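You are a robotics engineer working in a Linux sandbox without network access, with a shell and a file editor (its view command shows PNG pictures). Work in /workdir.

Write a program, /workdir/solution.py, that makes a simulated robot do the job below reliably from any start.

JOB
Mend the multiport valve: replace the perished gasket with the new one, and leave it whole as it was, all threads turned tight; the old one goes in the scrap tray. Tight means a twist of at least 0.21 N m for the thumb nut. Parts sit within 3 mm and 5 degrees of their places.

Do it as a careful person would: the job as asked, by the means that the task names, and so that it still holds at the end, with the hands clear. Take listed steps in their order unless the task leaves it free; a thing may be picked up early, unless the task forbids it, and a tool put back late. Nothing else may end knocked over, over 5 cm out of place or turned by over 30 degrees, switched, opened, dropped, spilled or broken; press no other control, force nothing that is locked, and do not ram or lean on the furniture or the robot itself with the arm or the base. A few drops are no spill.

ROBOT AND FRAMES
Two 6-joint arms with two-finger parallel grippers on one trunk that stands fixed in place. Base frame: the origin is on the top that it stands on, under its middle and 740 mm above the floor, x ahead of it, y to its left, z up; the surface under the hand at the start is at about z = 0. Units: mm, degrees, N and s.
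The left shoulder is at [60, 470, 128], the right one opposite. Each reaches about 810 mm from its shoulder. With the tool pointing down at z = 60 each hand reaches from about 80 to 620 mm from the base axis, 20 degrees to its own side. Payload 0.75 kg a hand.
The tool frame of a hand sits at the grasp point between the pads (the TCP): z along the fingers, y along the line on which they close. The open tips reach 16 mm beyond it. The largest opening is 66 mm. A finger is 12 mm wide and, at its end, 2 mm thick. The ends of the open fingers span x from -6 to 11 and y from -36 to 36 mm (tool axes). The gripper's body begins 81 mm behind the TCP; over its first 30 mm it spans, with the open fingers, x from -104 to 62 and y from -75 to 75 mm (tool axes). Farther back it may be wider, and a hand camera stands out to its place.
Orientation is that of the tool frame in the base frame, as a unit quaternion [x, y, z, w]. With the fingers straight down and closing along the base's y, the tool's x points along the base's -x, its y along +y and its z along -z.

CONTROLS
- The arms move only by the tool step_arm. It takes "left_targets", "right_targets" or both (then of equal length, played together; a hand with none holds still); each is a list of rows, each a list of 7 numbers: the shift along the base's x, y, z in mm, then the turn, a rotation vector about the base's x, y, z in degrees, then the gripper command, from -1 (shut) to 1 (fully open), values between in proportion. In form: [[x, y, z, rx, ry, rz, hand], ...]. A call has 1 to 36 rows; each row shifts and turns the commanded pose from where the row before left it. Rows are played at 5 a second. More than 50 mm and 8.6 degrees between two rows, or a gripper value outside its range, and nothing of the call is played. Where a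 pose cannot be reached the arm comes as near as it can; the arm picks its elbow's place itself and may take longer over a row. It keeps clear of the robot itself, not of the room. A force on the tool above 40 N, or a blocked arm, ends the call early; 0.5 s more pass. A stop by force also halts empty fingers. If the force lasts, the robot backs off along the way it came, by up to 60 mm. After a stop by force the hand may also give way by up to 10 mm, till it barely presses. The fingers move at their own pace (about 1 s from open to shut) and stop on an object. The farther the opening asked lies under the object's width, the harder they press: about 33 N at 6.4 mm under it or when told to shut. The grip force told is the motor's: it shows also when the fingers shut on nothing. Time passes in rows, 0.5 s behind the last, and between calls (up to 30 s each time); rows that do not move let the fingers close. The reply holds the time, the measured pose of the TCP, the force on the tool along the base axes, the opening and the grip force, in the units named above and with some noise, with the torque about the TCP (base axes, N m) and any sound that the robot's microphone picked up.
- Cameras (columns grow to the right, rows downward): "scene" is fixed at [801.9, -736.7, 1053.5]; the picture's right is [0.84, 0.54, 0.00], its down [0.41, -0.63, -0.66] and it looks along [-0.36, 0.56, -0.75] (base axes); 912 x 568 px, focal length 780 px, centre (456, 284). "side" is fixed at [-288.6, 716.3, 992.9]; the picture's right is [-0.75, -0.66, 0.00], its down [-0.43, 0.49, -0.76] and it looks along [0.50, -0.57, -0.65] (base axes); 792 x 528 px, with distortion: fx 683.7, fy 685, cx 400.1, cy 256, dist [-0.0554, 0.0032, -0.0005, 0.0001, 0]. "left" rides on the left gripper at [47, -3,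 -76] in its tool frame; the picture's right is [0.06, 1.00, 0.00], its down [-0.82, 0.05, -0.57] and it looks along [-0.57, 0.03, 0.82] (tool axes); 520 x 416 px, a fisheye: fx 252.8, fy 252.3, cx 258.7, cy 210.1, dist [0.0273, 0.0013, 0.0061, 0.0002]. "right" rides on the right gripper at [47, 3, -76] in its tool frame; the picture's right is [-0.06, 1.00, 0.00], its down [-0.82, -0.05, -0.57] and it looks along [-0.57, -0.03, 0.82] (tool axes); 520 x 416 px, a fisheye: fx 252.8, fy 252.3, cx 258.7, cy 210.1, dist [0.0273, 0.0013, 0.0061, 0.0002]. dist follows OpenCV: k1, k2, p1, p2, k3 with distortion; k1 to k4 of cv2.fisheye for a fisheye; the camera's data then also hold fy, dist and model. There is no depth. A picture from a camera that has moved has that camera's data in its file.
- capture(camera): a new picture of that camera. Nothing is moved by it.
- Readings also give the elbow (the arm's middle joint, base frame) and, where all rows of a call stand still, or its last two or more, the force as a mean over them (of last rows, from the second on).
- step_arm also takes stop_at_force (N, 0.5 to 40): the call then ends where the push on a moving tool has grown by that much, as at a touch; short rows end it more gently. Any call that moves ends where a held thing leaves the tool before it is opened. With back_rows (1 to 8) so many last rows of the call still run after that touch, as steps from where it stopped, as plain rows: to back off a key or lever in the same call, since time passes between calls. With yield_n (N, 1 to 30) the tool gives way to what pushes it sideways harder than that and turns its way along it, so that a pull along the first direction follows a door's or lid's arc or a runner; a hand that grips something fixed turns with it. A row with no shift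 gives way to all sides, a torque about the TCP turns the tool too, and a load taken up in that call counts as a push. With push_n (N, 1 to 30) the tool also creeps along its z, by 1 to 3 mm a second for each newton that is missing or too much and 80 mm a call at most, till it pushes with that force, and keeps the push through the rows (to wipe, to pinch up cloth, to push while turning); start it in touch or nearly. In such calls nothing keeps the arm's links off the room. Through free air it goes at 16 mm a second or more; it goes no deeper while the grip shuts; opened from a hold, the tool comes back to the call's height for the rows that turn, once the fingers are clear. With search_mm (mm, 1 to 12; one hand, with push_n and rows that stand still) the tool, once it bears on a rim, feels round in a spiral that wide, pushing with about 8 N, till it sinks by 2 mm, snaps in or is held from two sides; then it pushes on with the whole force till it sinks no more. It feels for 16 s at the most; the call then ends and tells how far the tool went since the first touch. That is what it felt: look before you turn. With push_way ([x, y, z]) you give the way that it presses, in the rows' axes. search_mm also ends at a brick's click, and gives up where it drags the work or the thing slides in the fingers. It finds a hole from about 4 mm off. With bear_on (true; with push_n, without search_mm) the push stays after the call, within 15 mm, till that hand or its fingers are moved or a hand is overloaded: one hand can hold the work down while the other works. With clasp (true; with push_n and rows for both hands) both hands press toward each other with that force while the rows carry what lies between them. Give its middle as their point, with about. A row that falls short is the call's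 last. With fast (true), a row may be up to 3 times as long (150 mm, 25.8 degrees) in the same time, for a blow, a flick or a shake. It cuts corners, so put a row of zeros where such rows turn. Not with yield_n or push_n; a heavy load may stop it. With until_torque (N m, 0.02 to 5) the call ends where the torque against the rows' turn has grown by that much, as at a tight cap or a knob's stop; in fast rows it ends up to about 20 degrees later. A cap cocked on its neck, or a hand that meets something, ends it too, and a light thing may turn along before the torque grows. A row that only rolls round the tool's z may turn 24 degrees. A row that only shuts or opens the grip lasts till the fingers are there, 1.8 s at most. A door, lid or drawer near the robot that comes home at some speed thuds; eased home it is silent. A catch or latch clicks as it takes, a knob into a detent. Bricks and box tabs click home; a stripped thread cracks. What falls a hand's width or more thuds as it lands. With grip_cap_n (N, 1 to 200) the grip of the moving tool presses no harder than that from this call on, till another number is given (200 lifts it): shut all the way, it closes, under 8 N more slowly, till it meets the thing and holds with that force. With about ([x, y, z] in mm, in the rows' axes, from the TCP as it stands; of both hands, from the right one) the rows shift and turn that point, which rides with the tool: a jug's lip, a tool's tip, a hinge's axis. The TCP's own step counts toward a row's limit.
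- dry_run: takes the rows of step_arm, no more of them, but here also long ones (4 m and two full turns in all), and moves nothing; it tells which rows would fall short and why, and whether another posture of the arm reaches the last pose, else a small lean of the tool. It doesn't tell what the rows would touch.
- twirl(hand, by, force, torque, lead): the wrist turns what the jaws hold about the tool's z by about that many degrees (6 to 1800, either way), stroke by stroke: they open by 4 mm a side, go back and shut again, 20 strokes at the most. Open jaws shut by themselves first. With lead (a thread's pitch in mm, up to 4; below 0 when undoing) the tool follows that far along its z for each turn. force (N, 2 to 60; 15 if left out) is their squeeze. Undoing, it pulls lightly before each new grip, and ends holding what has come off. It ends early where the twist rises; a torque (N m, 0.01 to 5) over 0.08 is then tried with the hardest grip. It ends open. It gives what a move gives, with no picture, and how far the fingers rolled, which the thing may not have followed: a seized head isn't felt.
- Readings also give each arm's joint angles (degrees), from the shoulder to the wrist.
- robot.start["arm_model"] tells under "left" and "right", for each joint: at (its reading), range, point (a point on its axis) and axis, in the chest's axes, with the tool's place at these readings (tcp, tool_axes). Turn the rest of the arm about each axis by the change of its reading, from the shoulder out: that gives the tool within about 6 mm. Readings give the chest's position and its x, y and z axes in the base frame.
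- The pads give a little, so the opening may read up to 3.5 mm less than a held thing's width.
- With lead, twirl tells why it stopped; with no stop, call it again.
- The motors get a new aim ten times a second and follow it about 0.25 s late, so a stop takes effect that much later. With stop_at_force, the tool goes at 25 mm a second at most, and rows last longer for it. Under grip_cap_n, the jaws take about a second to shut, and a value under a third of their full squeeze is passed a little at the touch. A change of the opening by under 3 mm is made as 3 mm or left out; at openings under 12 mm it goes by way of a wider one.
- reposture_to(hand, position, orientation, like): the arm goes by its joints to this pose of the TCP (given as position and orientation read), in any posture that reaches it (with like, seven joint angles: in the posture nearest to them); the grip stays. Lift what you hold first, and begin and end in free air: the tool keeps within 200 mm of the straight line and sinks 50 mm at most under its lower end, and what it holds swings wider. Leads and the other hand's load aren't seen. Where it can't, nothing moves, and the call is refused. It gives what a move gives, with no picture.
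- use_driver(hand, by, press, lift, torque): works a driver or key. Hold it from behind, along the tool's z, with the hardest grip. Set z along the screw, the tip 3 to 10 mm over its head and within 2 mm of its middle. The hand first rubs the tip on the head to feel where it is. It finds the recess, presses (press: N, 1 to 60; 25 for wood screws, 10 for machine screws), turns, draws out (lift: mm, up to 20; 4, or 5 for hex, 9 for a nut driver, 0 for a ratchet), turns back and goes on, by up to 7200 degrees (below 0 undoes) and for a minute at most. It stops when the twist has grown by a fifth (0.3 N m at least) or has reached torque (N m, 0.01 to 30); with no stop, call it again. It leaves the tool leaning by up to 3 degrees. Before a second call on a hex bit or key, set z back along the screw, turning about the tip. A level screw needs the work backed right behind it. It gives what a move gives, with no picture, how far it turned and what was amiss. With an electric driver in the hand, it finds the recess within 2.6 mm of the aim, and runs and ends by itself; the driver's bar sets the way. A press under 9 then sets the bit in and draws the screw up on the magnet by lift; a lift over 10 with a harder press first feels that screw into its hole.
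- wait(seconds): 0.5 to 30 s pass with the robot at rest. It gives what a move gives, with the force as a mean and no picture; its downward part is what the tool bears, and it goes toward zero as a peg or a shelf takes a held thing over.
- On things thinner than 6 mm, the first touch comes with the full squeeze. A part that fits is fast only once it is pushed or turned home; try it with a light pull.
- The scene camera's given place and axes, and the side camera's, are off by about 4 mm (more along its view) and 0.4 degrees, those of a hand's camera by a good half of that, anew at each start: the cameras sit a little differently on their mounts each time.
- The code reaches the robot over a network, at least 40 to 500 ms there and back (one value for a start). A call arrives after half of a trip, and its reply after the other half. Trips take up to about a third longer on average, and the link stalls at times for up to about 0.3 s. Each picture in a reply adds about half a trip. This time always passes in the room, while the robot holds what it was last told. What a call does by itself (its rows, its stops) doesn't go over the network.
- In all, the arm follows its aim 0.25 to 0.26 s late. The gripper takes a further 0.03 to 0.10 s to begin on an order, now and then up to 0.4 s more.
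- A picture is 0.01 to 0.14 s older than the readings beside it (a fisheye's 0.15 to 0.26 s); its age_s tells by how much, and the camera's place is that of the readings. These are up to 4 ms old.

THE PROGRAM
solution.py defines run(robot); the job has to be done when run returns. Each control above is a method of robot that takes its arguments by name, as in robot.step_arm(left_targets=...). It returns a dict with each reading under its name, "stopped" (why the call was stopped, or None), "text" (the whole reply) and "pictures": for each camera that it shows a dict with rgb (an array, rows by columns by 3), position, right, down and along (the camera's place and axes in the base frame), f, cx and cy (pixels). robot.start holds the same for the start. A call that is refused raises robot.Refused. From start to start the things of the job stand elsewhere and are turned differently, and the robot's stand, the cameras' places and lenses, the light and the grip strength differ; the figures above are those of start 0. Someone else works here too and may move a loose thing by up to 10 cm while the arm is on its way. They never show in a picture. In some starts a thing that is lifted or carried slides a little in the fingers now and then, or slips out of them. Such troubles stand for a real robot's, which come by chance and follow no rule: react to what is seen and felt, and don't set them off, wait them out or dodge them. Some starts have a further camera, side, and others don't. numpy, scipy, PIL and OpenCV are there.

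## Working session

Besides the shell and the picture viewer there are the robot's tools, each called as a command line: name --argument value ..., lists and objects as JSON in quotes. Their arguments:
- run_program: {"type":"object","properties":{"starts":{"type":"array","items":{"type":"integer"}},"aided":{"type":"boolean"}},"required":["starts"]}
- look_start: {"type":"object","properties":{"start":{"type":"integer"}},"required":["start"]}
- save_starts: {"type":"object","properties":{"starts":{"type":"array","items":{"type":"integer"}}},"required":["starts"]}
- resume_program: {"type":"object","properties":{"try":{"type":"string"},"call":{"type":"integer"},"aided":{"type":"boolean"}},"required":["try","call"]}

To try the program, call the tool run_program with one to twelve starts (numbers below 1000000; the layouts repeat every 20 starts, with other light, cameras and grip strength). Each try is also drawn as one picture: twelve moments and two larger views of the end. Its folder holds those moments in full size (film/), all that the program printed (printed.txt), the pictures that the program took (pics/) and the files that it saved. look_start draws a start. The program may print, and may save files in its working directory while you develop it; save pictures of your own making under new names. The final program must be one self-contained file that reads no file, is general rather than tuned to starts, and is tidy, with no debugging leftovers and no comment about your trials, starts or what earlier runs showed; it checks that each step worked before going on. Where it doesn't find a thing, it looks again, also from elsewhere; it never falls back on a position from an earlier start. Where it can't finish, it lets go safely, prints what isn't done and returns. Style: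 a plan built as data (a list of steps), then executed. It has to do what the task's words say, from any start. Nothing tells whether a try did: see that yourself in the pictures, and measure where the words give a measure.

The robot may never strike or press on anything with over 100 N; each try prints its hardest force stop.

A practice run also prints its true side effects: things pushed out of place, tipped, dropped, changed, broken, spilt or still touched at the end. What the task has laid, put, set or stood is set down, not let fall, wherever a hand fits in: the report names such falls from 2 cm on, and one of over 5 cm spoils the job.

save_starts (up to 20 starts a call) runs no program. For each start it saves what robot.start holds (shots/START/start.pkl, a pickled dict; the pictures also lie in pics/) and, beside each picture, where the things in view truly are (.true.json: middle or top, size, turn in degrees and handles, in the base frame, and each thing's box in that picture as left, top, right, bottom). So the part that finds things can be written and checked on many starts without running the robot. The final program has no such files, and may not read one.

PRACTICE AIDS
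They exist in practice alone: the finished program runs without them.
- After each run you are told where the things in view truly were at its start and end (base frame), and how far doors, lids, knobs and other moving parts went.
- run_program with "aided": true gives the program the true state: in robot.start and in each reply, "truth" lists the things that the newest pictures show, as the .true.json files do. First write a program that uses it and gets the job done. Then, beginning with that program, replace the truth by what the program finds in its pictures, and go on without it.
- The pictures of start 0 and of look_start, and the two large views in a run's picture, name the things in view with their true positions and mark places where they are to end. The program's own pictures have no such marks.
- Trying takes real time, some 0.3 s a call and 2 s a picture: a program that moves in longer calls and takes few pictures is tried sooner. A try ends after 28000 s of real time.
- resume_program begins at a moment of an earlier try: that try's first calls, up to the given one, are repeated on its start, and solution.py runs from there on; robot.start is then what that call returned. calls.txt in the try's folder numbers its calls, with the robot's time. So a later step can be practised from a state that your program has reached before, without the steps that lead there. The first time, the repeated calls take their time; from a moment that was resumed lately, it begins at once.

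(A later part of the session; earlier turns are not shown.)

```bash
cd /workdir; sed -n 288,338p dev/job.py; cat dev/arm.py
```

```text
    """The steps of the job. Each starts from the room as it is, so it can be tried again."""

    def ways(self, part, goals):
        """Where a part may go, best first, each as a function of the arm: to its goals, or down to be taken anew."""
        return [goals] * (tilt_of(part.T) < 60) + [partial(self.room.spots, part, rest) for rest in part.kind.stages]

    def approach(self, part, goals):
        """Bring an open hand over a part, with a grasp that serves for its way, and see that it is still there."""
        for _ in range(5):
            if part.state == "lost":
                self.locate(part)
            part.kind = KINDS[part.name].at(part.T)
            choice = next(filter(None, (self.room.choose(part, way) for way in self.ways(part, goals))), None)
            if choice is None:
                raise Trouble(f"no grasp takes the {part.name} to its place")
            arm, grasp, q = choice
            arm.opening, was = part.kind.opening, part.T
            self.travel(arm, q)
            if part not in self.look(arm, part):
                part.state = "lost"
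            elif norm(twist(inv(was) @ part.T)) < 10:
                return arm, grasp
        raise Trouble(f"the {part.name} does not stay in sight")

    def take(self, arm, part, grasp):
        """Go down to a part and shut the fingers on it."""
        arm.move(raised(part.T @ grasp, 2), rest=1)
        arm.settle(part.T @ grasp, 0.9, 1.3)
        arm.relax()
        arm.grip(0.0)
        note_arm(self, arm, "took", part)  # DEV
        if not 0.8 * part.kind.width - 1 < arm.gap < 1.05 * part.kind.width + 1.3:
            part.state = "lost"
            raise Trouble(f"the fingers missed the {part.name}")
        squared = twist(inv(arm.T) @ part.T @ grasp) * [1, 0, 1, 0, 1, 1]
        arm.load, arm.grasp, arm.hold, part.state = part, grasp, nudge(squared) @ inv(grasp), "held"

    def pick(self, part, goals):
        """Take a part and lift it."""
        arm, grasp = self.approach(part, goals)
        state = part.state
        self.take(arm, part, grasp)
        if not arm.pull(45):
            self.release(arm, state)
            if part.name in NUTS:
                part.state, part.turns = "seated", THREAD - 0.8
            raise Trouble(f"the {part.name} does not come away")
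        arm.move(raised(part.T @ grasp, part.kind.lift), 5.0)
        if part.kind.hang:
            arm.rise(part.kind.hang)
        self.check_load(arm)
from find import *


# ---------------------------------------------------------------- arms

JOINTS = [0, 1, 3, 4, 5, 6]
PLAY = np.array([0.14, 0.74, 0.46, 0.14, 0.23, 0.19])  # degrees that friction lets each joint trail its command
SAG = np.array([0.0, 0.12, 0.08, 0.04, 0.0, 0.0])      # each joint's give, by its lever under the hand's weight
SLACK = np.array([1.5, 3.0, 6.0, 5.0, 5.0, 5.0])       # degrees that plans keep away from the joints' limits
SLEW = 76.5                                            # beyond this the first joint meets the trunk
CROOK = 8.0                                            # the wrist stays bent this far to one side
STRETCH = 26.0                                         # the elbow is too straight for fine work under this angle
DOWN = pose(R=np.diag([-1.0, 1.0, -1.0]))
OPEN = 66.0
PAD_ASIDE = 3.0  # how far along the tool's x the middle of the pads lies


class Trouble(Exception):
    """A step did not go as planned."""


def heading(T):
    """The yaw of a tool pose, told by the line on which the fingers close."""
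    return float(np.degrees(np.arctan2(-T[0, 1], T[1, 1])))


def gap_between(A, B):
    """The shift and turn, along the base's axes, that lead from A to B."""
    return twist(pose(B[:3, 3] - A[:3, 3], B[:3, :3] @ A[:3, :3].T))


def between(A, B, share):
    step = nudge(gap_between(A, B) * share)
    return pose(A[:3, 3] + step[:3, 3], step[:3, :3] @ A[:3, :3])


def leaning(lean, ahead, aside=0.0):
    """The tool's pose, leant about its closing line, when its point (aside, 0, ahead) is at the origin."""
    return pose(R=turn("y", lean)) @ DOWN @ pose((-aside, 0, -ahead))


class Arm:
    """One arm: its kinematics, the error of its readings as learnt from pictures, and its moves."""

    def __init__(self, robot, side):
        self.robot, self.side = robot, side
        model = robot.start["arm_model"][side]
        chest = pose(robot.start["chest position"])
        self.zero, self.limits = np.array(model["at"])[JOINTS], np.array(model["range"])[JOINTS] + [2.0, -2.0]
        self.limits[0, 1], self.limits[4, 0] = SLEW, CROOK
        self.axes = np.array(model["axis"], float)[JOINTS]
        self.axes /= np.linalg.norm(self.axes, axis=1)[:, None]
        self.points = apply(chest, np.array(model["point"])[JOINTS])
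        self.tool = chest @ pose(model["tcp"], Rotation.from_matrix(np.array(model["tool_axes"]).T).as_matrix())
        self.shoulder, self.outward = self.points[1], np.sign(self.points[1][1])
        self.wrist = apply(inv(self.tool), self.points[4])
        self.length = norm(self.points[2] - self.points[1]) + norm(self.points[4] - self.points[2])
        self.error = np.zeros(12)
        self.covariance = np.diag(np.array([1.0, 1.0, 1.0, 3.0, 3.0, 3.0, 14.0, 14.0, 4.0, 0.7, 0.7, 2.0]) ** 2)
        self.mount = mount_of(side)
        self.lag, self.opening, self.told = np.zeros(6), OPEN, OPEN
        self.load, self.grasp, self.hold, self.heard = None, None, None, ""
        self.read(robot.start)

    def read(self, reply):
        self.q = np.array(reply[self.side + "_joint angles"], float)[JOINTS]
        T, J = self.chain(self.q)
        miss = np.array(reply[self.side + "_position"]) - T[:3, 3]
        self.q += np.clip(J[:3].T @ np.linalg.solve(J[:3] @ J[:3].T + 30 * np.eye(3), miss), -0.05, 0.05)
        self.gap, self.borne = reply[self.side + "_finger_gap"], reply[self.side + "_force"][2]
        self.wrist_torque = float(np.array(reply[self.side + "_torque"]) @ T[:3, 2])
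        self.heard += str(reply.get("heard", ""))
        self.reply = reply  # DEV

    # -- kinematics

    def chain(self, q):
        """The tool's pose at these joint angles, as the robot reads it, and its Jacobian per degree."""
        T, axes, points = np.eye(4), np.zeros((6, 3)), np.zeros((6, 3))
        for j, (axis, point) in enumerate(zip(self.axes, self.points)):
            axes[j], points[j] = T[:3, :3] @ axis, T[:3, :3] @ point + T[:3, 3]
            R = cv2.Rodrigues(axis * np.radians(q[j] - self.zero[j]))[0]
            T = T @ pose(point - R @ point, R)
        T = T @ self.tool
        return T, np.vstack([np.radians(np.cross(axes, T[:3, 3] - points).T), axes.T])

    def stand(self, error):
        """The error of the arm's stand, as a pose."""
        return pose(self.points[0]) @ nudge(error[6:]) @ pose(-self.points[0])

    def true(self, q, error=None):
        error = self.error if error is None else error
        return self.stand(error) @ self.chain(q + error[:6])[0]

    @property
    def T(self):
        return self.true(self.q)

    def learn(self, T, covariance):
        """Take in that the tool is truly at T; the covariance is along the tool's axes."""
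        here = self.T
        H = np.array([twist(inv(here) @ self.true(self.q, self.error + 0.01 * e)) for e in np.eye(12)]).T / 0.01
        self.covariance += np.diag(np.array([0, 0, 0, 0.04, 0.04, 0.04, 0.2, 0.2, 0.2, 0, 0, 0]) ** 2)
        noise = 2 * covariance + np.diag(np.array([0.15, 0.15, 0.15, 0.05, 0.05, 0.05]) ** 2)
        gain = self.covariance @ H.T @ np.linalg.inv(H @ self.covariance @ H.T + noise)
        self.error += gain @ twist(inv(here) @ T)
        self.covariance = (np.eye(12) - gain @ H) @ self.covariance

    def solve(self, T, near=None, slack=0.0):
        """Joint angles that put the tool truly at T, going on from those given as near; or None."""
        goal = inv(self.stand(self.error)) @ T
        out, was = apply(goal, self.wrist) - self.shoulder, self.points[4] - self.shoulder
        bearing = np.degrees(np.arctan2(out[1], out[0]) - np.arctan2(was[1], was[0]))
        slew = self.zero[0] + bearing * self.axes[0, 2]
        if norm(out) > self.length or slew - self.error[0] > SLEW + 0.5:
            return None
        if near is None:
            q = np.array([slew, 10.0, 70.0, 0.0, 90.0, 0.0])
            now, J = self.chain(q)
            q[5] = wrap(heading(goal) - heading(now)) * np.sign(J[5, 5])
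        else:
            q = near + self.error[:6]
        for _ in range(25):
            now, J = self.chain(q)
            miss = gap_between(now, goal)
            if np.abs(miss).max() < 0.005:
                bent, q = q[2] > STRETCH + 16 * slack, q - self.error[:6]
                q[5] = wrap(q[5]) if near is None else q[5]
                inside = (q > self.limits[:, 0] + slack * SLACK) & (q < self.limits[:, 1] - slack * SLACK)
                return q if bent and inside.all() else None
            step = np.linalg.solve(J.T @ J + 1e-4 * np.eye(6), J.T @ miss)
            q = q + step / max(1.0, np.abs(step).max() / 25)
            q[2] = max(q[2], STRETCH - 10)
        return None

    def lifted(self, q, height):
        """Joint angles straight over those given; where that is out of reach, with the shoulder raised instead."""
        above = self.solve(raised(self.true(q), height), q, 0.5) if height else q
        reared = q + height / 8 * np.array([0, -1, 0, 0, np.cos(np.radians(q[3])), 0])
        return np.clip(reared, *self.limits.T) if above is None else above

    def trace(self, poses):
        """Joint angles through these poses, one after the other."""
        path = [self.q]
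        for T in poses:
            path.append(self.solve(T, path[-1], -0.3))
            if path[-1] is None:
                raise Trouble(f"the {self.side} hand cannot reach {np.round(T[:3, 3])}")
        return path[1:]

    def line(self, goal, pace):
        """Joint angles along the straight line to the goal, pace mm a row."""
        here, step = self.T, gap_between(self.T, goal)
        count = int(max(norm(step[:3]) / pace, norm(step[3:]) / np.clip(pace / 2, 1, 7.5))) + 1
        return self.trace([between(here, goal, (k + 1) / count) for k in range(count)])

    # -- the load: grasp is the tool's pose on it as it was taken, hold its pose in the tool frame now

    @property
    def pads(self):
        return pose((PAD_ASIDE, 0, self.load.kind.pad))

    @property
    def swing(self):
        """How far the load has turned about the line on which the fingers close."""
        return twist(self.hold @ self.grasp)[4]

    @property
    def slant(self):
        """How far the load is turned about that line from being upright under an upright hand."""
        return float(np.degrees(np.arctan2(-self.hold[0, 2], -self.hold[2, 2])))

    def swung(self, angle):
        """The hold, were the load to swing that much further."""
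        return self.pads @ pose(R=turn("y", angle)) @ inv(self.pads) @ self.hold

    # -- moves

    def command(self, q):
        """The commanded pose under which the arm hangs at these joint angles."""
        return self.chain(q + SAG * self.chain(q)[1][2])[0]

    def play(self, steps, **options):
        """Play rows; a change of the opening comes first, in a row of its own."""
        steps = [np.zeros(6)] * (self.opening != self.told) + list(steps)
        rows, self.told = [[*(float(x) for x in step), self.opening / 33 - 1] for step in steps], self.opening
        reply = self.robot.step_arm(**{self.side + "_targets": rows}, **options)
        self.read(reply)
        if reply["stopped"]:
            self.lag = np.zeros(6)
            if not options.keys() & {"until_torque", "search_mm", "stop_at_force"}:
                raise Trouble(reply["stopped"])
        return reply["stopped"]

    def follow(self, path, rest=0, touching=False, **options):
        """Lead the joints along a path, commanding each beyond its friction's play.

        What is left between command and arm counts as a press if the hand is touching, else as the arm's own error.
        """
        q, lag, steps, marks = self.q, self.lag, [], []
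        aim = self.command(q + lag)
        first = np.clip(lag + 12 * (path[0] - q), -PLAY, PLAY)
        if np.abs(first - lag).max() > 0.3 and not touching:
            path = [q] + list(path)
        for goal in path:
            lag = np.clip(lag + 12 * (goal - q), -PLAY, PLAY) if goal is not q else lag + 0.85 * (first - lag)
            q, before = goal, aim
            aim = self.command(q + lag)
            step = gap_between(before, aim)
            parts = int(max(norm(step[:3]) / 49, norm(step[3:]) / 8.5)) + 1
            steps += [step / parts] * parts
            marks += [q + lag] * parts
        steps += [np.zeros(6)] * rest
        marks += marks[-1:] * rest
        for k in range(0, len(steps), 35):
            before = self.q
            if self.play(steps[k:k + 35], **options):
                return True
            self.lag = marks[k:k + 35][-1] - self.q
            if not touching:
                self.lag = np.clip(self.lag, -PLAY, PLAY)
                self.lag += 0.5 * (np.abs(self.q - before) > 0.15) * (lag - self.lag)
        return False

    def move(self, goal, pace=8.0, rest=2, touching=False):
        self.follow(self.line(goal, pace), rest, touching)

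    def rise(self, height):
        self.follow(list(np.linspace(self.q, self.lifted(self.q, height), int(height / 6) + 2)[1:]), rest=2)

    def settle(self, goal, aside, up, point=(0, 0, 0)):
        """Correct what friction has left over on the way to a pose, till a point of the tool is this near to it."""
        for _ in range(4):
            d = gap_between(self.T @ pose(point), goal @ pose(point))
            if norm(d[:2]) < aside and abs(d[2]) < up and norm(d[3:]) < 0.5 + 0.5 * aside:
                break
            self.move(goal)

    def press(self, force, rows, **options):
        """Push down with a force. The call that ends it with a stop brings the command back to the arm."""
        if not self.play([np.zeros(6)] * rows, push_n=force, push_way=[0, 0, -1], **options):
            self.play([np.array([0, 0, -1.0, 0, 0, 0])] * 6, stop_at_force=0.5)

    def pull(self, force):
        """Pull up on what is gripped, by steps, till it resists with this force; tell whether it came away."""
        low = self.T
        for height in (6, 10, 14, 18, 22):
            self.move(raised(low, height), 3.0, 1, touching=True)
            say("pull", height, gap_between(low, self.T)[:3], self.borne)  # DEV
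            if self.T[2, 3] - low[2, 3] > 3.5:
                return True
            if -self.borne > force:
                break
        self.relax()
        return False

    def relax(self):
        """Take the command back to where the arm is, so that it presses on nothing."""
        self.play([gap_between(self.command(self.q + self.lag), self.command(self.q))])
        self.lag = np.zeros(6)

    def grip(self, opening, cap=200.0):
        self.opening = opening
        self.play([np.zeros(6)], grip_cap_n=cap)

    def view(self):
        """A new picture of the hand's camera, placed where the camera is thought to be."""
        view = View(self.robot.capture(camera=self.side)["pictures"][self.side])
        view.T = self.T @ self.mount
        hide_fingers(view, self.mount, self.gap)
        return view
```

```bash
cd /workdir; cat dev/parts.py dev/fit.py
```

```text
from hand import *


# ---------------------------------------------------------------- the things of the job
# Each model has its origin on its axis, at its underside; the arrows and the lever point along -x.

STUDS = [polar(84, angle) for angle in (0, 115, -115)]
SPOKES = [flat(0, 0, 0, 72 * k) for k in range(5)]
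EARS = [flat(0, 0, 0, angle) for angle in (0, 115, -115)]
PORTS = [flat(0, 0, 34, angle) @ pose(R=turn("y", 90)) for angle in (0, 90, -90)]


def arrow(tip, base, half_width, z):
    return prism("red", [(-tip, 0), (-base, -half_width), (-base, half_width)], z, z + 0.1)


def wheel(paint):
    return ([tube(paint, 52.0, 0, 8, bore=46.4)] + [block(paint, (12, 47), (-2.6, 2.6), (0, 8), f) for f in SPOKES]
            + [tube(paint, 12.9, 0, 8, bore=7.0)])


BODY = ([block("plate", (-84.7, 84.7), (-84.7, 84.7), (0, 4.2)), tube("beige", 59, 4.2, 67.5, bore=45.2)]
        + [tube("beige", 21.5, 50, 98.7, bore=17, frame=f) for f in PORTS]
        + [tube("black", 25.2, 85.7, 97.8, bore=21, frame=f) for f in PORTS]
        + [tube("beige", 11.0, 65.7, 75, (84, 0), frame=f) for f in EARS]
        + [block("beige", (55, 84), (-10.9, 10.9), (65.7, 75), f) for f in EARS]
        + [tube("steel", 2.3, 75, 93, (84, 0), frame=f) for f in EARS]
        + [tube("beige", 63.8, 67.5, 75, bore=52.8)])
CHAMBERS = ([tube("pit", 45.1, 20, 68, bore=44.9, edges=False), tube("pit", 45, 20, 30, edges=False),
             tube("beige", 52.8, 68, 69, bore=45), arrow(62.5, 54.6, 4.8, 75)]
            + [block("beige", (10, 46), (-3.5, 3.5), (68.7, 69), f) for f in SPOKES]
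            + [block("pit", (10, 45), (-3.5, 3.5), (30, 68.7), f, edges=False) for f in SPOKES]
            + [tube("pit", 13.1, 30, 68.7, edges=False), tube("beige", 13.1, 68.7, 69), tube("steel", 5.5, 69, 81.4)])
COVER = ([tube("black", 10.9, 0, 5.6, (84, 0), 4.0, f) for f in EARS]
         + [block("black", (55, 78.5), (-8.8, 8.8), (0, 5.6), f) for f in EARS]
         + [tube("black", 62.9, 0, 5.6, bore=54), tube("black", 57.4, 5.6, 28, bore=54),
            tube("black", 57.4, 28, 32, bore=9.6), tube("black", 19.5, 32, 49.6, bore=9.6)])
LABELS = [block("white", (near, far), (-half, half), (32, 32.1), flat(0, 0, 0, angle))
          for angle, near, far, half in ((0, 36, 46, 18), (90, 36, 45, 18), (180, 37, 47, 21), (270, 35, 44, 27))]
ROTOR = [tube("white", 50.2, 0, 7.8), arrow(45, 21.5, 10.9, 7.8), arrow(5.6, -3.9, 4.2, 66),
         tube("white", 8.9, 7.8, 66)]
NUT = [tube("brass", 9.0, 0, 3.3), tube("brass", 5.9, 3.3, 31.3), tube("blue", 14.3, 31.3, 46)]
LEVER = [block("red", (-65.1, 0), (-7.7, 7.7), (7, 17.5)), tube("red", 14.95, 0.8, 18.7), tube("socket", 9.5, 0.7, 0.8)]
LEVER_SIDE = [block("red", (-65.1, 0), (-6.7, 6.7), (5, 19)), tube("red", 14.95, 0, 20), tube("socket", 9.5, -0.1, 0)]
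CARD = [tube("card", 62, 0, 3, edges=False)]
TRAY = ([block("red", (far - 2.5, far), (-half, half), (4, 32), flat(0, 0, 0, 45 * k))
         for k, (far, half) in enumerate([(78.5, 71.5), (106.0, 5.0)] * 4)]
        + [block("red", (-75, 75), (-75, 75), (-6, 4), edges=False)])
LEAFLET = [block("paper", (-96, 96), (-210, 210), (0, 2)),
           block("paper", (0, 3), (-210, 210), (0, 304), pose((-96, 0, 2), turn("y", 30)))]
ROBOT = ([tube("black", 55, 0, 90, edges=False), tube("black", 30, 90, 700, edges=False)]
         + [tube("black", 105, 0, 100, (60, y), edges=False) for y in (470, -470)])


UPRIGHT, LYING, ROLLING, TIPPING, UPENDED = (pose((0, 0, z), turn("y", tilt)) for z, tilt in
                                             ((0, 0), (9.2, 81.5), (14.3, 90), (32.4, 115), (46, 180)))  # of a nut
COVER_UPENDED = pose((0, 0, 49.6), turn("y", 180))
LEVER_FLAT, LEVER_UPENDED, LEVER_HANGING = (pose((0, 0, z), turn("y", tilt)) for z, tilt in
                                            ((-0.3, -3.5), (18.7, 180), (64, -70)))
LEVER_SIDEWAYS, LEVER_TIPPING = ({side: pose((0, 0, z), turn("y", -6.4) @ turn("x", side * roll)) for side in (1, -1)}
                                 for z, roll in ((15, 90), (9.5, 42)))


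@dataclass(eq=False)
class Kind:
    """A kind of thing: how it looks, how the hand takes it and how it goes into its seat."""
    solids: list
    paints: tuple = ()        # the colours by which it is found
    period: float = 360.0     # the turn after which it looks the same; 0 if it is round
    sketch: list = None       # a plainer model to find it by
    rests: tuple = (UPRIGHT,)   # the ways in which it can lie on the table, the proper one first
    stages: tuple = (UPRIGHT,)  # the ways in which it is put down to be taken anew, the best first
    packing: list = None      # what it comes on, 12 mm over the table
    grips: list = ()          # where the middle of the pads goes, with the heading of the hand
    pad: float = 0.0          # how far ahead of the TCP that middle is
    width: float = 0.0        # the fingers' gap when they hold it
    opening: float = 0.0      # the fingers' gap round it
    mouths: tuple = ()        # the heights over its seat at which it enters something
    lift: float = 40.0        # how far it is lifted to come clear of its seat
    hang: float = 0.0         # how much higher it is carried, if it is gripped off its middle and may swing down
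    lean: float = 56.5        # how far from the vertical the hand may lean with it
    fallen: list = ()         # the kinds as which it is handled when it has fallen over and lies as in their last stage

    def __post_init__(self):
        self.shell = outline([(*solid[:4], True) for solid in self.solids], np.array([0, 0, 2e4]), 9.0)[0]
        self.size = float(np.linalg.norm(self.shell, axis=1).max())

    def at(self, T):
        return next((kind for kind in self.fallen if kind.stages[-1][2, :3] @ T[2, :3] > 0.7), self)

    def rests_at(self, T):
        """Whether a thing that has the pose T lies as it would on a level top."""
        return any(norm(T[2, :3] - rest[2, :3]) < 0.03 for rest in self.rests)

    def middle(self, T):
        """The base's axes at the middle of a thing that has the pose T, in the thing's frame."""
        return pose((0, 0, self.shell[:, 2].mean()), T[:3, :3].T)


def all_round(height):
    return [flat(0, 0, height, heading) for heading in range(0, 360, 15)]


def gasket(paint, packing=None):
    return Kind(wheel(paint), (paint,), 72.0, packing=packing, pad=13.5, width=4.2, opening=18.0,
                grips=[f @ flat(25, 0, 6, heading) for f in SPOKES for heading in (0, 180)], mouths=(14, 6), hang=58.0)


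SEATS = {"lever": flat(0, 0, 129), "cover": flat(0, 0, 75), "rotor": flat(0, 0, 77),
         "old gasket": flat(0, 0, 69), "new gasket": flat(0, 0, 69),
         **{f"nut {k + 1}": flat(*stud[:2], 81) for k, stud in enumerate(STUDS)}}
THREAD = 6.0  # the height, and the number of turns, between a nut that rests on its stud and a tight one
NUTS = [name for name in SEATS if name.startswith("nut")]
KINDS = {
    "lever": Kind(LEVER, ("red",), rests=(LEVER_FLAT, LEVER_UPENDED, *LEVER_SIDEWAYS.values()), stages=(LEVER_FLAT,),
                  grips=[flat(0, 0, 12.5, a + b) for a in (0, 180) for b in (0, 20, -20)], pad=7.5, width=28.9,
                  opening=46.0, mouths=(14,), hang=48.0),
    "cover": Kind(COVER, ("black",), sketch=COVER + LABELS, rests=(UPRIGHT, COVER_UPENDED), grips=all_round(42),
                  pad=9, width=39.4, opening=56.0, mouths=(42, 18), lift=85.0),
    "rotor": Kind(ROTOR, ("white", "red"), grips=all_round(58), pad=8, width=17.0, opening=36.0, mouths=(6,)),
    "old gasket": gasket("worn"),
    "new gasket": gasket("black", CARD),
    **dict.fromkeys(NUTS, Kind(NUT, ("blue", "brass"), 0.0, grips=all_round(39), pad=6.5, width=27.3, opening=42.0,
                               mouths=(6,), rests=(UPRIGHT, LYING, ROLLING, UPENDED),
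                               stages=(UPRIGHT, LYING, TIPPING, UPENDED))),
    "card": Kind(CARD),
    "tray": Kind(TRAY, ("red",), 90.0, [block("red", (-80, 80), (-80, 80), (0, 18))]),
    "leaflet": Kind(LEAFLET),
    "robot": Kind(ROBOT),
    "body": Kind(BODY + CHAMBERS),
}
VALVE = Kind(BODY + [s for name in ["cover", *NUTS, "lever"] for s in placed(KINDS[name].solids, SEATS[name])],
             ("blue", "red", "black"))
KINDS["cover"].fallen = [
    replace(KINDS["cover"], stages=(COVER_UPENDED,), pad=11, width=21.5, opening=36.0, lift=40.0, hang=110.0, lean=82.0,
            grips=[f @ flat(84, 0, 3.5, heading) for f in EARS for heading in (0, 180)])]
KINDS["lever"].fallen = [
    replace(KINDS["lever"], stages=(LEVER_HANGING, LEVER_UPENDED), pad=10.5, lean=82.0,
            grips=[flat(0, 0, 9.5, heading) for heading in (0, 180)]),
    *(replace(KINDS["lever"], solids=LEVER_SIDE, stages=(LEVER_TIPPING[side], LEVER_SIDEWAYS[side]),
              grips=[pose((-28, 0, 12), turn("x", -90 * side) @ turn("z", heading)) for heading in (0, 180)],
              pad=12, width=13.5, opening=25.0)
      for side in (1, -1))]
from solid import *


# ---------------------------------------------------------------- fitting models to pictures

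OPPONENT = np.array([[1, 1, 1], [1, 0, -1], [1, -2, 1]]) * np.array([[1 / 3], [0.9], [0.5]])


def tone(rgb):
    """Log brightness and two log colour ratios; their steps don't depend on light or colour cast."""
    return np.log(np.maximum(rgb, 0) + 14.0) @ OPPONENT.T


class Thing:
    """A model at a pose. doubt: how far off the pose may be, along and about the axes of a pivot in its frame."""

    def __init__(self, solids, T, doubt=None, edges=True, pivot=np.eye(4)):
        self.solids, self.T, self.pivot = solids, T.copy(), pivot
        self.edges = edges and any(solid[4] for solid in solids)
        self.doubt = None if doubt is None else np.array(doubt, float)
        self.due, self.seen, self.support = 0.0, 0, 0.0  # edge points that should show, that do, and the share


class Edges:
    """The model edges that a view should show, with the colours expected on their two sides."""

    def __init__(self, view, things, spacing=4.0):
        eye, to_camera = view.T[:3, 3], inv(view.T)
        world = [s for thing in things for s in placed(thing.solids, thing.T)]
        points, tangents, owner = [], [], []
        for k, thing in enumerate(things):
            if thing.edges:
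                away = max(norm(thing.T[:3, 3] + thing.T[:3, :3] @ thing.solids[-1][1][:3, 3] - eye), 60.0)
                p, t = outline(placed(thing.solids, thing.T), eye, spacing * away / view.focal[0])
                points.append(p), tangents.append(t), owner.append(np.full(len(p), k))
        points, tangents, owner = np.vstack(points), np.vstack(tangents), np.concatenate(owner)
        q = apply(to_camera, points)
        uv = view.pixels(q)
        way = view.pixels(apply(to_camera, points + 0.05 * tangents)) - uv
        length = np.linalg.norm(way, axis=1)
        away = np.linalg.norm(q, axis=1)
        normal = way[:, ::-1] * [1, -1] / (length[:, None] + 1e-12)
        keep = (q[:, 2] > 5) & (length * away / view.focal[0] > 0.012)
        keep &= view.shows(uv + 3 * normal) & view.shows(uv - 3 * normal)
        keep[keep] = cast(world, eye, (points[keep] - eye) / away[keep, None])[0] > away[keep] - 0.25
        index = np.flatnonzero(keep)
        sides = np.vstack([uv[index] + s * normal[index] for s in (-2.0, -0.4, 0.4, 2.0)])
        _, paint, facing = cast(world, eye, view.rays(sides) @ view.T[:3, :3].T)
        far_a, a, b, far_b = np.split(tone(shade(paint, facing)), 4)
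        size = np.linalg.norm(b - a, axis=1)
        clean = np.linalg.norm(far_a - a, axis=1) + np.linalg.norm(far_b - b, axis=1) < 0.45 * size
        good = (size > 0.12) & clean
        index = index[good]
        self.points, self.uv, self.normal, self.owner = points[index], uv[index], normal[index], owner[index]
        self.step = (far_b - far_a)[good]

    def response(self, before, after):
        """From 0 to 1: how like the expected step the one from before to after is.

        Shadows change brightness, so that counts less where there is a change of hue to go by.
        """
        weights = np.ones_like(self.step)
        weights[:, 0] = np.hypot(1, np.linalg.norm(self.step[:, 1:], axis=1) / 0.25).clip(1, 2) ** -1
        step, d = self.step * weights, (after - before) * weights[:, None]
        size = np.linalg.norm(step, axis=1)[:, None]
        along = np.einsum("nkc,nc->nk", d, step) / size
        across = np.sqrt(np.maximum((d * d).sum(2) - along ** 2, 0))
        return np.clip((along - 0.7 * across) / (0.5 * size + 0.04), 0, 1)

    def match(self, view, reach):
        """For each edge point, how far along its normal the picture's edge lies, and a weight."""
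        offsets = np.arange(-reach - 3, reach + 3.01, 0.5)
        line = self.uv[:, None] + offsets[None, :, None] * self.normal[:, None]
        across = self.normal[:, None, ::-1] * [1, -1]
        rgb = sum(view.colours(line + k * across) for k in (-1.0, 0.0, 1.0)) / 3
        tones = tone(rgb)
        before, after = (tones[:, 1:-11] + tones[:, 2:-10]) / 2, (tones[:, 10:-2] + tones[:, 11:-1]) / 2
        like = self.response(before, after) * view.shows(line[:, 6:-6])
        change = rgb[:, 10:-2] - rgb[:, 2:-10]
        change /= np.linalg.norm(change, axis=2, keepdims=True) + 1e-6
        slopes = [((rgb[:, 7 + k:len(offsets) - 5 + k] - rgb[:, 5 + k:len(offsets) - 7 + k]) * change).sum(2)
                  for k in (-1, 0, 1)]
        peak = (slopes[1] >= slopes[0]) & (slopes[1] > slopes[2]) & (slopes[1] > 1.5)
        middle = offsets[6:-6]
        score = like * peak * (1 - 0.5 * (middle / (reach + 0.5)) ** 2) * slopes[1].clip(0) ** 0.25
        rows, best = np.arange(len(score)), score.argmax(1)
        lo, mid, hi = (s[rows, best] for s in slopes)
        fine = 0.25 * (hi - lo) / np.maximum(2 * mid - lo - hi, 1e-6)
        weight = np.where(score[rows, best] > 0, like[rows, best] * np.clip(mid / 12, 0, 1), 0)
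        return middle[best] + np.clip(fine, -0.5, 0.5), weight


def fit(view, things, doubt=None, reaches=(6, 4, 2.5, 2), pivot=np.eye(4), spacing=4.0):
    """Move the camera (by doubt, about pivot in its frame) and the doubtful things onto the picture's edges."""
    loose = [k for k, thing in enumerate(things) if thing.doubt is not None]
    doubts = np.concatenate([np.full(6, 1e-6) if doubt is None else np.array(doubt, float)]
                            + [things[k].doubt for k in loose]).clip(1e-6)
    home = [view.T @ pivot] + [things[k].T @ things[k].pivot for k in loose]
    x, back = np.zeros(len(doubts)), inv(pivot)
    for reach in reaches:
        edges = Edges(view, things, spacing)
        if len(edges.uv) < 8:
            return
        offset, weight = edges.match(view, reach)
        goal = (edges.uv * edges.normal).sum(1) + offset
        mine = [edges.owner == k for k in loose]
        local = [apply(inv(things[k].T @ things[k].pivot), edges.points[m]) for k, m in zip(loose, mine)]

        def misfit(x):
            points = edges.points.copy()
            for j, m in enumerate(mine):
                points[m] = apply(home[j + 1] @ nudge(x[6 * j + 6:6 * j + 12]), local[j])
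            uv = view.pixels(apply(inv(home[0] @ nudge(x[:6]) @ back), points))
            return (uv * edges.normal).sum(1) - goal

        r = misfit(x)
        J = np.zeros((len(r), len(x)))
        for i in np.flatnonzero(doubts > 1e-5):
            J[:, i] = (misfit(x + 0.01 * np.eye(len(x))[i]) - r) / 0.01
        dx = np.zeros(len(x))
        for scale in np.geomspace(reach, max(0.25 * reach, 0.6), 6):
            w = weight / (1 + ((r + J @ dx) / scale) ** 2) ** 2 / max(scale, 1.0) ** 2
            info = J.T @ (J * w[:, None]) + np.diag(doubts ** -2.0)
            dx = -np.linalg.solve(info, J.T @ (w * r) + x / doubts ** 2)
        x = x + dx
        view.T = home[0] @ nudge(x[:6]) @ back
        for j, k in enumerate(loose):
            things[k].T = home[j + 1] @ nudge(x[6 * j + 6:6 * j + 12]) @ inv(things[k].pivot)
    edges.miss, edges.weight = r + J @ dx, weight  # DEV
    agree = (np.abs(r + J @ dx) < 1.0) & (weight > 0.15)
    contrast = np.minimum(np.linalg.norm(edges.step, axis=1) / 0.6, 1) ** 2
    view.covariance = np.linalg.inv(info)[:6, :6]
    for k, thing in enumerate(things):
        mine = edges.owner == k
        thing.due, thing.seen = contrast[mine].sum(), int(agree[mine].sum())
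        thing.support = contrast[mine & agree].sum() / max(thing.due, 1.0)
    return edges  # DEV
```

```bash
cd /workdir; cat dev/solid.py dev/room.py
```

```text
from geom import *


# ---------------------------------------------------------------- solid models

PAINT = {"table": (140, 143, 145), "plate": (180, 180, 180), "beige": (178, 165, 138),
         "black": (54, 56, 58), "blue": (52, 98, 185), "red": (192, 46, 42), "brass": (185, 135, 35),
         "steel": (190, 190, 190), "card": (165, 118, 76), "white": (225, 222, 210),
         "worn": (136, 116, 84), "pit": (68, 61, 50), "paper": (182, 177, 168), "socket": (75, 20, 18),
         "maroon": (82, 33, 32)}
PAINTS = list(PAINT)
COLOURS = np.array(list(PAINT.values()), float)


def tube(paint, radius, z0, z1, at=(0, 0), bore=0.0, frame=np.eye(4), edges=True):
    """A cylinder, solid or bored, along the z of its frame."""
    return (True, frame @ pose((at[0], at[1], (z0 + z1) / 2)), (radius, bore, (z1 - z0) / 2), paint, edges)


def prism(paint, corners, z0, z1, frame=np.eye(4), edges=True):
    """An upright prism on a convex polygon, whose corners go round to the left."""
    corners = np.array(corners, float)
    middle = corners.mean(0)
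    return (False, frame @ pose((*middle, (z0 + z1) / 2)), (corners - middle, (z1 - z0) / 2), paint, edges)


def block(paint, xs, ys, zs, frame=np.eye(4), edges=True):
    return prism(paint, [(xs[0], ys[0]), (xs[1], ys[0]), (xs[1], ys[1]), (xs[0], ys[1])], *zs, frame, edges)


def cast(solids, eye, rays):
    """Distance, paint and normal of what each ray meets first; the table lies at z = 0."""
    count = len(rays)
    far = np.where(rays[:, 2] < -1e-3, -eye[2] / np.minimum(rays[:, 2], -1e-3), 1e5)
    paint = np.zeros(count, int)
    normal = np.tile([0.0, 0.0, 1.0], (count, 1))
    for round_, T, size, colour, _ in solids:
        to = T[:3, 3] - eye
        reach2 = size[-1] ** 2 + (size[0] ** 2 if round_ else (size[0] ** 2).sum(1).max())
        along = rays @ to
        near = np.flatnonzero(to @ to - along ** 2 <= reach2)
        if not len(near):
            continue
        o, d = -to @ T[:3, :3], rays[near] @ T[:3, :3]
        d = np.where(np.abs(d) < 1e-9, 1e-9, d)
        t, n = _hit_tube(o, d, *size) if round_ else _hit_prism(o, d, *size)
        first = (t > 0) & (t < far[near])
        near = near[first]
        far[near], paint[near], normal[near] = t[first], PAINTS.index(colour), n[first] @ T[:3, :3].T
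    return far, paint, normal


def _normals(corners):
    sides = (np.roll(corners, -1, 0) - corners)[:, ::-1] * [1, -1]
    return sides / np.linalg.norm(sides, axis=1)[:, None]


def _hit_prism(o, d, corners, half):
    sides = _normals(corners)
    faces = np.vstack([np.c_[sides, np.zeros(len(sides))], [0, 0, 1], [0, 0, -1]])
    rate = d @ faces.T + 1e-12
    t = (np.r_[(sides * corners).sum(1), half, half] - faces @ o) / rate
    enter, leave = np.where(rate < 0, t, -np.inf), np.where(rate > 0, t, np.inf)
    return np.where(enter.max(1) <= leave.min(1), enter.max(1), np.inf), faces[enter.argmax(1)]


def _hit_tube(o, d, radius, bore, half):
    t = (-np.sign(d[:, 2]) * half - o[2]) / d[:, 2]
    r = np.hypot(*(o[:2] + t[:, None] * d[:, :2]).T)
    t = np.where((r <= radius) & (r >= bore), t, np.inf)
    n = -np.sign(d) * [0, 0, 1]
    a, b = (d[:, :2] ** 2).sum(1), d[:, :2] @ o[:2]
    for wall, side in ((radius, -1), (bore, 1)):
        if wall > 0:
            disc = b * b - a * (o[:2] @ o[:2] - wall ** 2)
            tw = (-b + side * np.sqrt(np.maximum(disc, 0))) / a
            p = o + tw[:, None] * d
            hit = (disc > 0) & (np.abs(p[:, 2]) <= half) & (tw > 0) & (tw < t)
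            t = np.where(hit, tw, t)
            n[hit] = -side * p[hit] * [1, 1, 0] / wall
    return t, n


def outline(solids, eye, step):
    """Points and tangents, about step mm apart, on the solids' edges as seen from eye."""
    points, tangents = [], []
    for round_, T, size, _, edges in solids:
        if not edges:
            continue
        p, t = [], []

        def line(a, b):
            n = max(1, int(norm(b - a) / step + 0.37))
            p.append(a + (b - a) * ((np.arange(n) + 0.5) / n)[:, None])
            t.append(np.tile((b - a) / norm(b - a), (n, 1)))

        if round_:
            radius, bore, half = size
            o = (eye - T[:3, 3]) @ T[:3, :3]
            for r in (radius, bore) if bore else (radius,):
                a = np.linspace(0, 2 * np.pi, max(8, int(2 * np.pi * r / step + 0.37)), endpoint=False)
                for z in (half, -half):
                    p.append(np.c_[r * np.cos(a), r * np.sin(a), np.full(len(a), z)])
                    t.append(np.c_[-np.sin(a), np.cos(a), np.zeros(len(a))])
            spread = np.degrees(np.arccos(min(1.0, radius / (norm(o[:2]) + 1e-9))))
            for side in (-spread, spread):
                a = np.degrees(np.arctan2(o[1], o[0])) + side
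                line(polar(radius, a, -half), polar(radius, a, half))
        else:
            corners, half = size
            for a, b in zip(corners, np.roll(corners, -1, 0)):
                line(np.r_[a, half], np.r_[b, half])
                if half > 0.2:
                    line(np.r_[a, -half], np.r_[b, -half])
                    line(np.r_[a, -half], np.r_[a, half])
        points.append(apply(T, np.vstack(p)))
        tangents.append(np.vstack(t) @ T[:3, :3].T)
    return np.vstack(points), np.vstack(tangents)


def distance(solids, points):
    """How far each point is from the nearest of the solids; below 0 inside."""
    nearest = np.full(len(points), np.inf)
    for round_, T, size, _, _ in solids:
        p = (points - T[:3, 3]) @ T[:3, :3]
        if round_:
            r = np.hypot(p[:, 0], p[:, 1])
            side = np.maximum(r - size[0], size[1] - r) if size[1] else r - size[0]
        else:
            sides = _normals(size[0])
            side = (p[:, :2] @ sides.T - (sides * size[0]).sum(1)).max(1)
        end = np.abs(p[:, 2]) - size[-1]
        nearest = np.minimum(nearest, np.where((side > 0) & (end > 0), np.hypot(side, end), np.maximum(side, end)))
    return nearest


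def shade(paint, normal):
    """The colour to expect of a surface: upright faces are darker than those that face up."""
    return COLOURS[paint] * (0.68 + 0.32 * normal[:, 2:3])


def placed(solids, T):
    return [(round_, T @ local, *rest) for round_, local, *rest in solids]
from arm import *


# ---------------------------------------------------------------- planning

FINGER_CUTS = [(16, -1, 10.5, 2.5), (11, -3, 11, 4.5), (6, -5, 11.5, 6.5), (-6, -9, 13.5, 12), (-20, -14, 16, 18),
               (-35, -20, 19, 25), (-50, -25, 20, 32), (-66, -25, 22, 38)]  # z, x from and to, thickness
FINGER = np.array([(x, y, z) for z, x0, x1, thick in FINGER_CUTS for x in np.linspace(x0, x1, 3) for y in (0, thick)])
HOUSING = np.vstack([np.reshape(np.meshgrid(*(np.linspace(lo, hi, (hi - lo) // 26 + 2) for lo, hi in box)), (3, -1)).T
                     for box in [((-30, 25), (-75, 75), (-111, -81)), ((-104, -30), (-25, 25), (-140, -90)),
                                 ((30, 62), (-12, 12), (-105, -70)), ((-30, 30), (-30, 30), (-230, -130))]])
LEANS = [(0, 8, -8), (15, -15), (22, -22), (30, -30), (38, -38), (46, -46)]
RISES = (0, 35, 75, 130, 200)
FAR = 60.0


def hand_at(gap):
    """Points on the hand, in the tool frame."""
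    finger = FINGER + [0, gap / 2, 0]
    return np.vstack([finger, finger * [1, -1, 1], HOUSING])


MARGINS = np.interp(-hand_at(0)[:, 2], [-16, 10, 80], [0.5, 3, 10])


def grasps(kind, T, lean):
    """The tool's poses, leant this far from the vertical, on a thing that has the pose T; in the thing's frame."""
    hand, found = hand_at(kind.opening), []
    for grip in kind.grips:
        up = (T @ grip)[2, :3]
        slant = np.degrees(np.arctan2(up[0], up[2])) if up[2] < 0.9 else 0.0
        tool = T @ grip @ leaning(slant + lean, kind.pad, PAD_ASIDE)
        rise = max(0.05 * abs(lean), 2.5 - apply(tool, hand)[:, 2].min())
        grasp = inv(T) @ raised(tool, rise)
        if abs(up[1]) < 0.45 and rise < 9 and (distance(kind.solids, apply(grasp, hand)) > MARGINS).all():
            found.append(grasp)
    return found


@dataclass(eq=False)
class Part:
    """A thing in the room. Its state is fixed, seated, loose, astray, held or lost."""
    name: str
    T: np.ndarray
    state: str
    turns: float = 0.0  # how far a nut is from tight

    def __post_init__(self):
        self.kind = KINDS[self.name]


class Room:
    """Where everything is, and the grasps and ways that keep clear of it."""

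    def __init__(self, arms):
        self.arms, self.floor = arms, Floor()
        self.parts = {name: Part(name, flat(300, 300 if name == "new gasket" else -300), "lost") for name in KINDS}
        self.parts["robot"] = Part("robot", np.eye(4), "fixed")

    def standing(self, *but):
        return [part for part in self.parts.values() if part.state not in ("held", "lost") and part not in but]

    def space(self, points, but=None, far=FAR):
        """How far each point is from the standing things, far at the most."""
        space = np.full(len(points), far)
        for part in self.standing(but):
            local = apply(inv(part.T), points)
            near = np.linalg.norm(local, axis=1) < part.kind.size + far
            if near.any():
                space[near] = np.minimum(space[near], distance(part.kind.solids, local[near]))
        return space

    def clearance(self, T, gap, but=None, arm=None):
        """How much room the hand has to spare at a pose; with the arm's load, however it swings, if an arm is given."""
        points, margins = hand_at(gap), MARGINS
        if arm and arm.load:
            swings = (-90, -45, 0, 45, 90) if arm.load.kind.hang else (0,)
            load = np.vstack([apply(arm.swung(angle), arm.load.kind.shell[::3]) for angle in swings])
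            points, margins = np.vstack([points, load]), np.r_[margins, np.zeros(len(load))]
        points = apply(T, points)
        return float((np.minimum(self.space(points, but), points[:, 2]) - margins).min())

    def reach(self, arm, part, T, slack=1.0):
        """Joint angles over the tool pose T, if the hand can get down to the part from there; else None."""
        low = arm.solve(T, None, slack) if tilt_of(T) > 180 - part.kind.lean else None
        high = None if low is None else arm.solve(raised(T, part.kind.lift), low, slack - 0.3)
        rooms = (self.clearance(raised(T, z), part.kind.opening, part) for z in (0, 20))
        return None if high is None or min(rooms) < 5 * (slack - 1) else high

    def deliver(self, arm, part, grasp, goals, slack=1.0):
        """The best goal in the first group of goals that this grasp reaches, and the joints over it."""
        for group in goals:
            options = [(goal, self.reach(arm, part, goal @ grasp, slack)) for goal in group]
            options = [option for option in options if option[1] is not None]
            if options:
                return min(options, key=lambda option: effort(option[1]))
        return None

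    def choose(self, part, goals):
        """The arm and the least leaning grasp that take a part to one of the arm's goals, and the joints over it."""
        goals = {arm: goals(arm) for arm in self.arms}
        for leans in LEANS:
            options = [(effort(q) + 3 * abs(lean), arm, grasp, q)
                       for lean in leans for grasp in grasps(part.kind, part.T, lean) for arm in self.arms
                       if (q := self.reach(arm, part, part.T @ grasp)) is not None]
            for _, arm, grasp, q in sorted(options, key=lambda option: option[0]):
                if self.deliver(arm, part, grasp, goals[arm]):
                    return arm, grasp, q
        return None

    def rightable(self, arm, part, T):
        """Whether a part at the pose T is the right way up, or can be taken with a good lean toward that."""
        top = part.kind.stages[0][2, :3]
        return max(T[2, 2], T[2, :3] @ top) > 0.9 or any(
            self.reach(arm, part, T @ grasp) is not None
            for grasp in grasps(part.kind, T, 38) if -grasp[:3, 2] @ top > T[2, :3] @ top)

    def spots(self, part, rest, arm, count=10):
        """Groups of poses on free, bare table where the arm can lay a part down, the nearest to the valve first."""
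        radius = np.hypot(*apply(rest, part.kind.shell)[:, :2].T).max()
        places = np.array([arm.shoulder * [1, 1, 0] + polar(reach, arm.outward * bearing)
                           for reach in range(240, 520, 20) for bearing in range(-72, 20, 3)])
        disc = np.array([polar(r, a) for r in np.linspace(0.3, 1, 4) * (radius + 15) for a in range(0, 360, 20)])
        spare = self.space(places + [0, 0, 8], part, radius + (60.0 if tilt_of(rest) < 15 else 130.0)) - radius
        cost = np.linalg.norm(places - self.parts["body"].T[:3, 3], axis=1) - 3 * spare + 1000 * (spare < 30)
        cost[spare < (30 if part.state == "seated" else 12)] = np.inf
        cost[(self.space(places + [0, 0, 180], part, 140.0) < 135) | (np.abs(places[:, 1]) + radius > 580)] = np.inf
        cost[self.floor.at(self.floor.bare > 0.45, places[:, None] + disc).mean(1) < 0.9] = np.inf
        groups = []
        while len(groups) < count and np.isfinite(cost.min()):
            place = places[cost.argmin()]
            poses = [flat(*place, yaw) @ rest for yaw in range(0, 360, 45)]
            groups.append([T for T in poses if self.rightable(arm, part, T)])
            cost[np.linalg.norm(places - place, axis=1) < 45] = np.inf
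        return groups

    def draw(self, arm):
        """The tool's poses that draw a swung load over its far end, on a free spot, till it lies the right way up."""
        part, swing = arm.load, arm.slant
        shell, level = part.kind.shell, arm.swung(-swing)
        tip = shell[np.linalg.norm(apply(inv(arm.pads) @ arm.hold, shell), axis=1).argmax()]
        for steepest in (60, 72, 85):
            for goal in sum(self.spots(part, part.kind.rests[0], arm), []):
                poses = []
                for share in np.linspace(1, 0, 19):
                    T = goal @ inv(level) @ arm.swung(share * np.clip(swing, -steepest, steepest) - swing)
                    shift = [*(apply(goal, tip) - apply(T, tip))[:2], -apply(T, shell)[:, 2].min()]
                    poses.append(pose(shift) @ T @ inv(arm.swung((share - 1) * swing)))
                if all(self.reach(arm, part, raised(T, 3)) is not None for T in poses[::-6]):
                    return poses
        raise Trouble(f"there is no place to lay the {part.name} down")

    def vantage(self, arm, point, away, roll=0.0):
        """Joint angles at which the tool points at a place from that far away; or None."""
        for lean in (0, 15, -15, 30, -30, 45, -45):
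            poses = [flat(*point, yaw) @ leaning(lean, away) for yaw in range(0, 360, 20)]
            options = [(arm.solve(T, None, 1.0), T) for T in poses]
            for q, T in sorted((o for o in options if o[0] is not None), key=lambda o: abs(o[0][5] - roll)):
                if self.clearance(T, OPEN, None, arm) > 20:
                    return q
        return None

    def sweep(self, nut, seat):
        """The arm, grasp and range of yaws of the strokes that turn a nut best."""
        options = []
        for lean in (0, 12, -12, 20, -20, 28, -28, 36, -36, 44, -44):
            grasp = nut.kind.grips[0] @ leaning(lean, nut.kind.pad)
            for arm in self.arms:
                poses = [seat @ flat(0, 0, 0, yaw) @ grasp for yaw in range(0, 360, 10)]
                q, first = None, 0
                for k, T in enumerate(poses * 2):
                    q = arm.solve(raised(T, THREAD), q, 0.9)
                    if q is None or self.clearance(T, nut.kind.opening, nut) < 0:
                        q, first = None, k + 1
                    elif k - first >= 4:
                        options.append((10 * (k - first) + 0.1 * q[2], arm, grasp, (10 * first, 10 * k)))
            if any(option[0] > 110 for option in options):
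                break
        return max(options, key=lambda option: option[0])[1:] if options else None

    def walk(self, arm, corners, wanted):
        """Joint angles, row by row, through the corners, slow where there is little room; None if there is too little.

        Near its two ends the way may be as narrow as they are.
        """
        path, corners = [arm.q], list(corners)
        ends = [(arm.true(q)[:3, 3], self.clearance(arm.true(q), arm.gap, None, arm)) for q in (arm.q, corners[-1])]
        while corners and len(path) < 200:
            here, J = arm.true(path[-1]), arm.chain(path[-1])[1]
            room, aways = self.clearance(here, arm.gap, None, arm), [norm(here[:3, 3] - end) for end, _ in ends]
            if room < min(wanted, *(least - 3 + 0.1 * away for away, (_, least) in zip(aways, ends))):
                return None
            ahead, pace = corners[0] - path[-1], np.clip(min(room, 10 + 0.6 * min(aways)), 8, 42)
            rows = max(norm(J[:3] @ ahead) / pace, norm(J[3:] @ ahead) / 8)
            step = ahead / rows if rows > 1 else corners.pop(0) - path[-1]
            if np.abs(step).max() > 1e-6:
                path.append(path[-1] + step)
        return None if corners else path[1:] or path

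    def route(self, arm, goal):
        """The lowest free way to the joint angles of the goal."""
        ups, downs = ({rise: arm.lifted(q, rise) for rise in RISES} for q in (arm.q, goal))
        for wanted in (18, 8):
            for up, down in sorted(((a, b) for a in RISES for b in RISES), key=sum):
                path = self.walk(arm, [ups[up], downs[down], goal], wanted)
                if path:
                    return path
        raise Trouble(f"no free way for the {arm.side} arm")


def effort(q):
    """How awkward a posture is: a straight elbow and a wound wrist count against it."""
    return 0.5 * abs(q[5]) + 0.5 * abs(q[3]) - min(q[2], 80)
```

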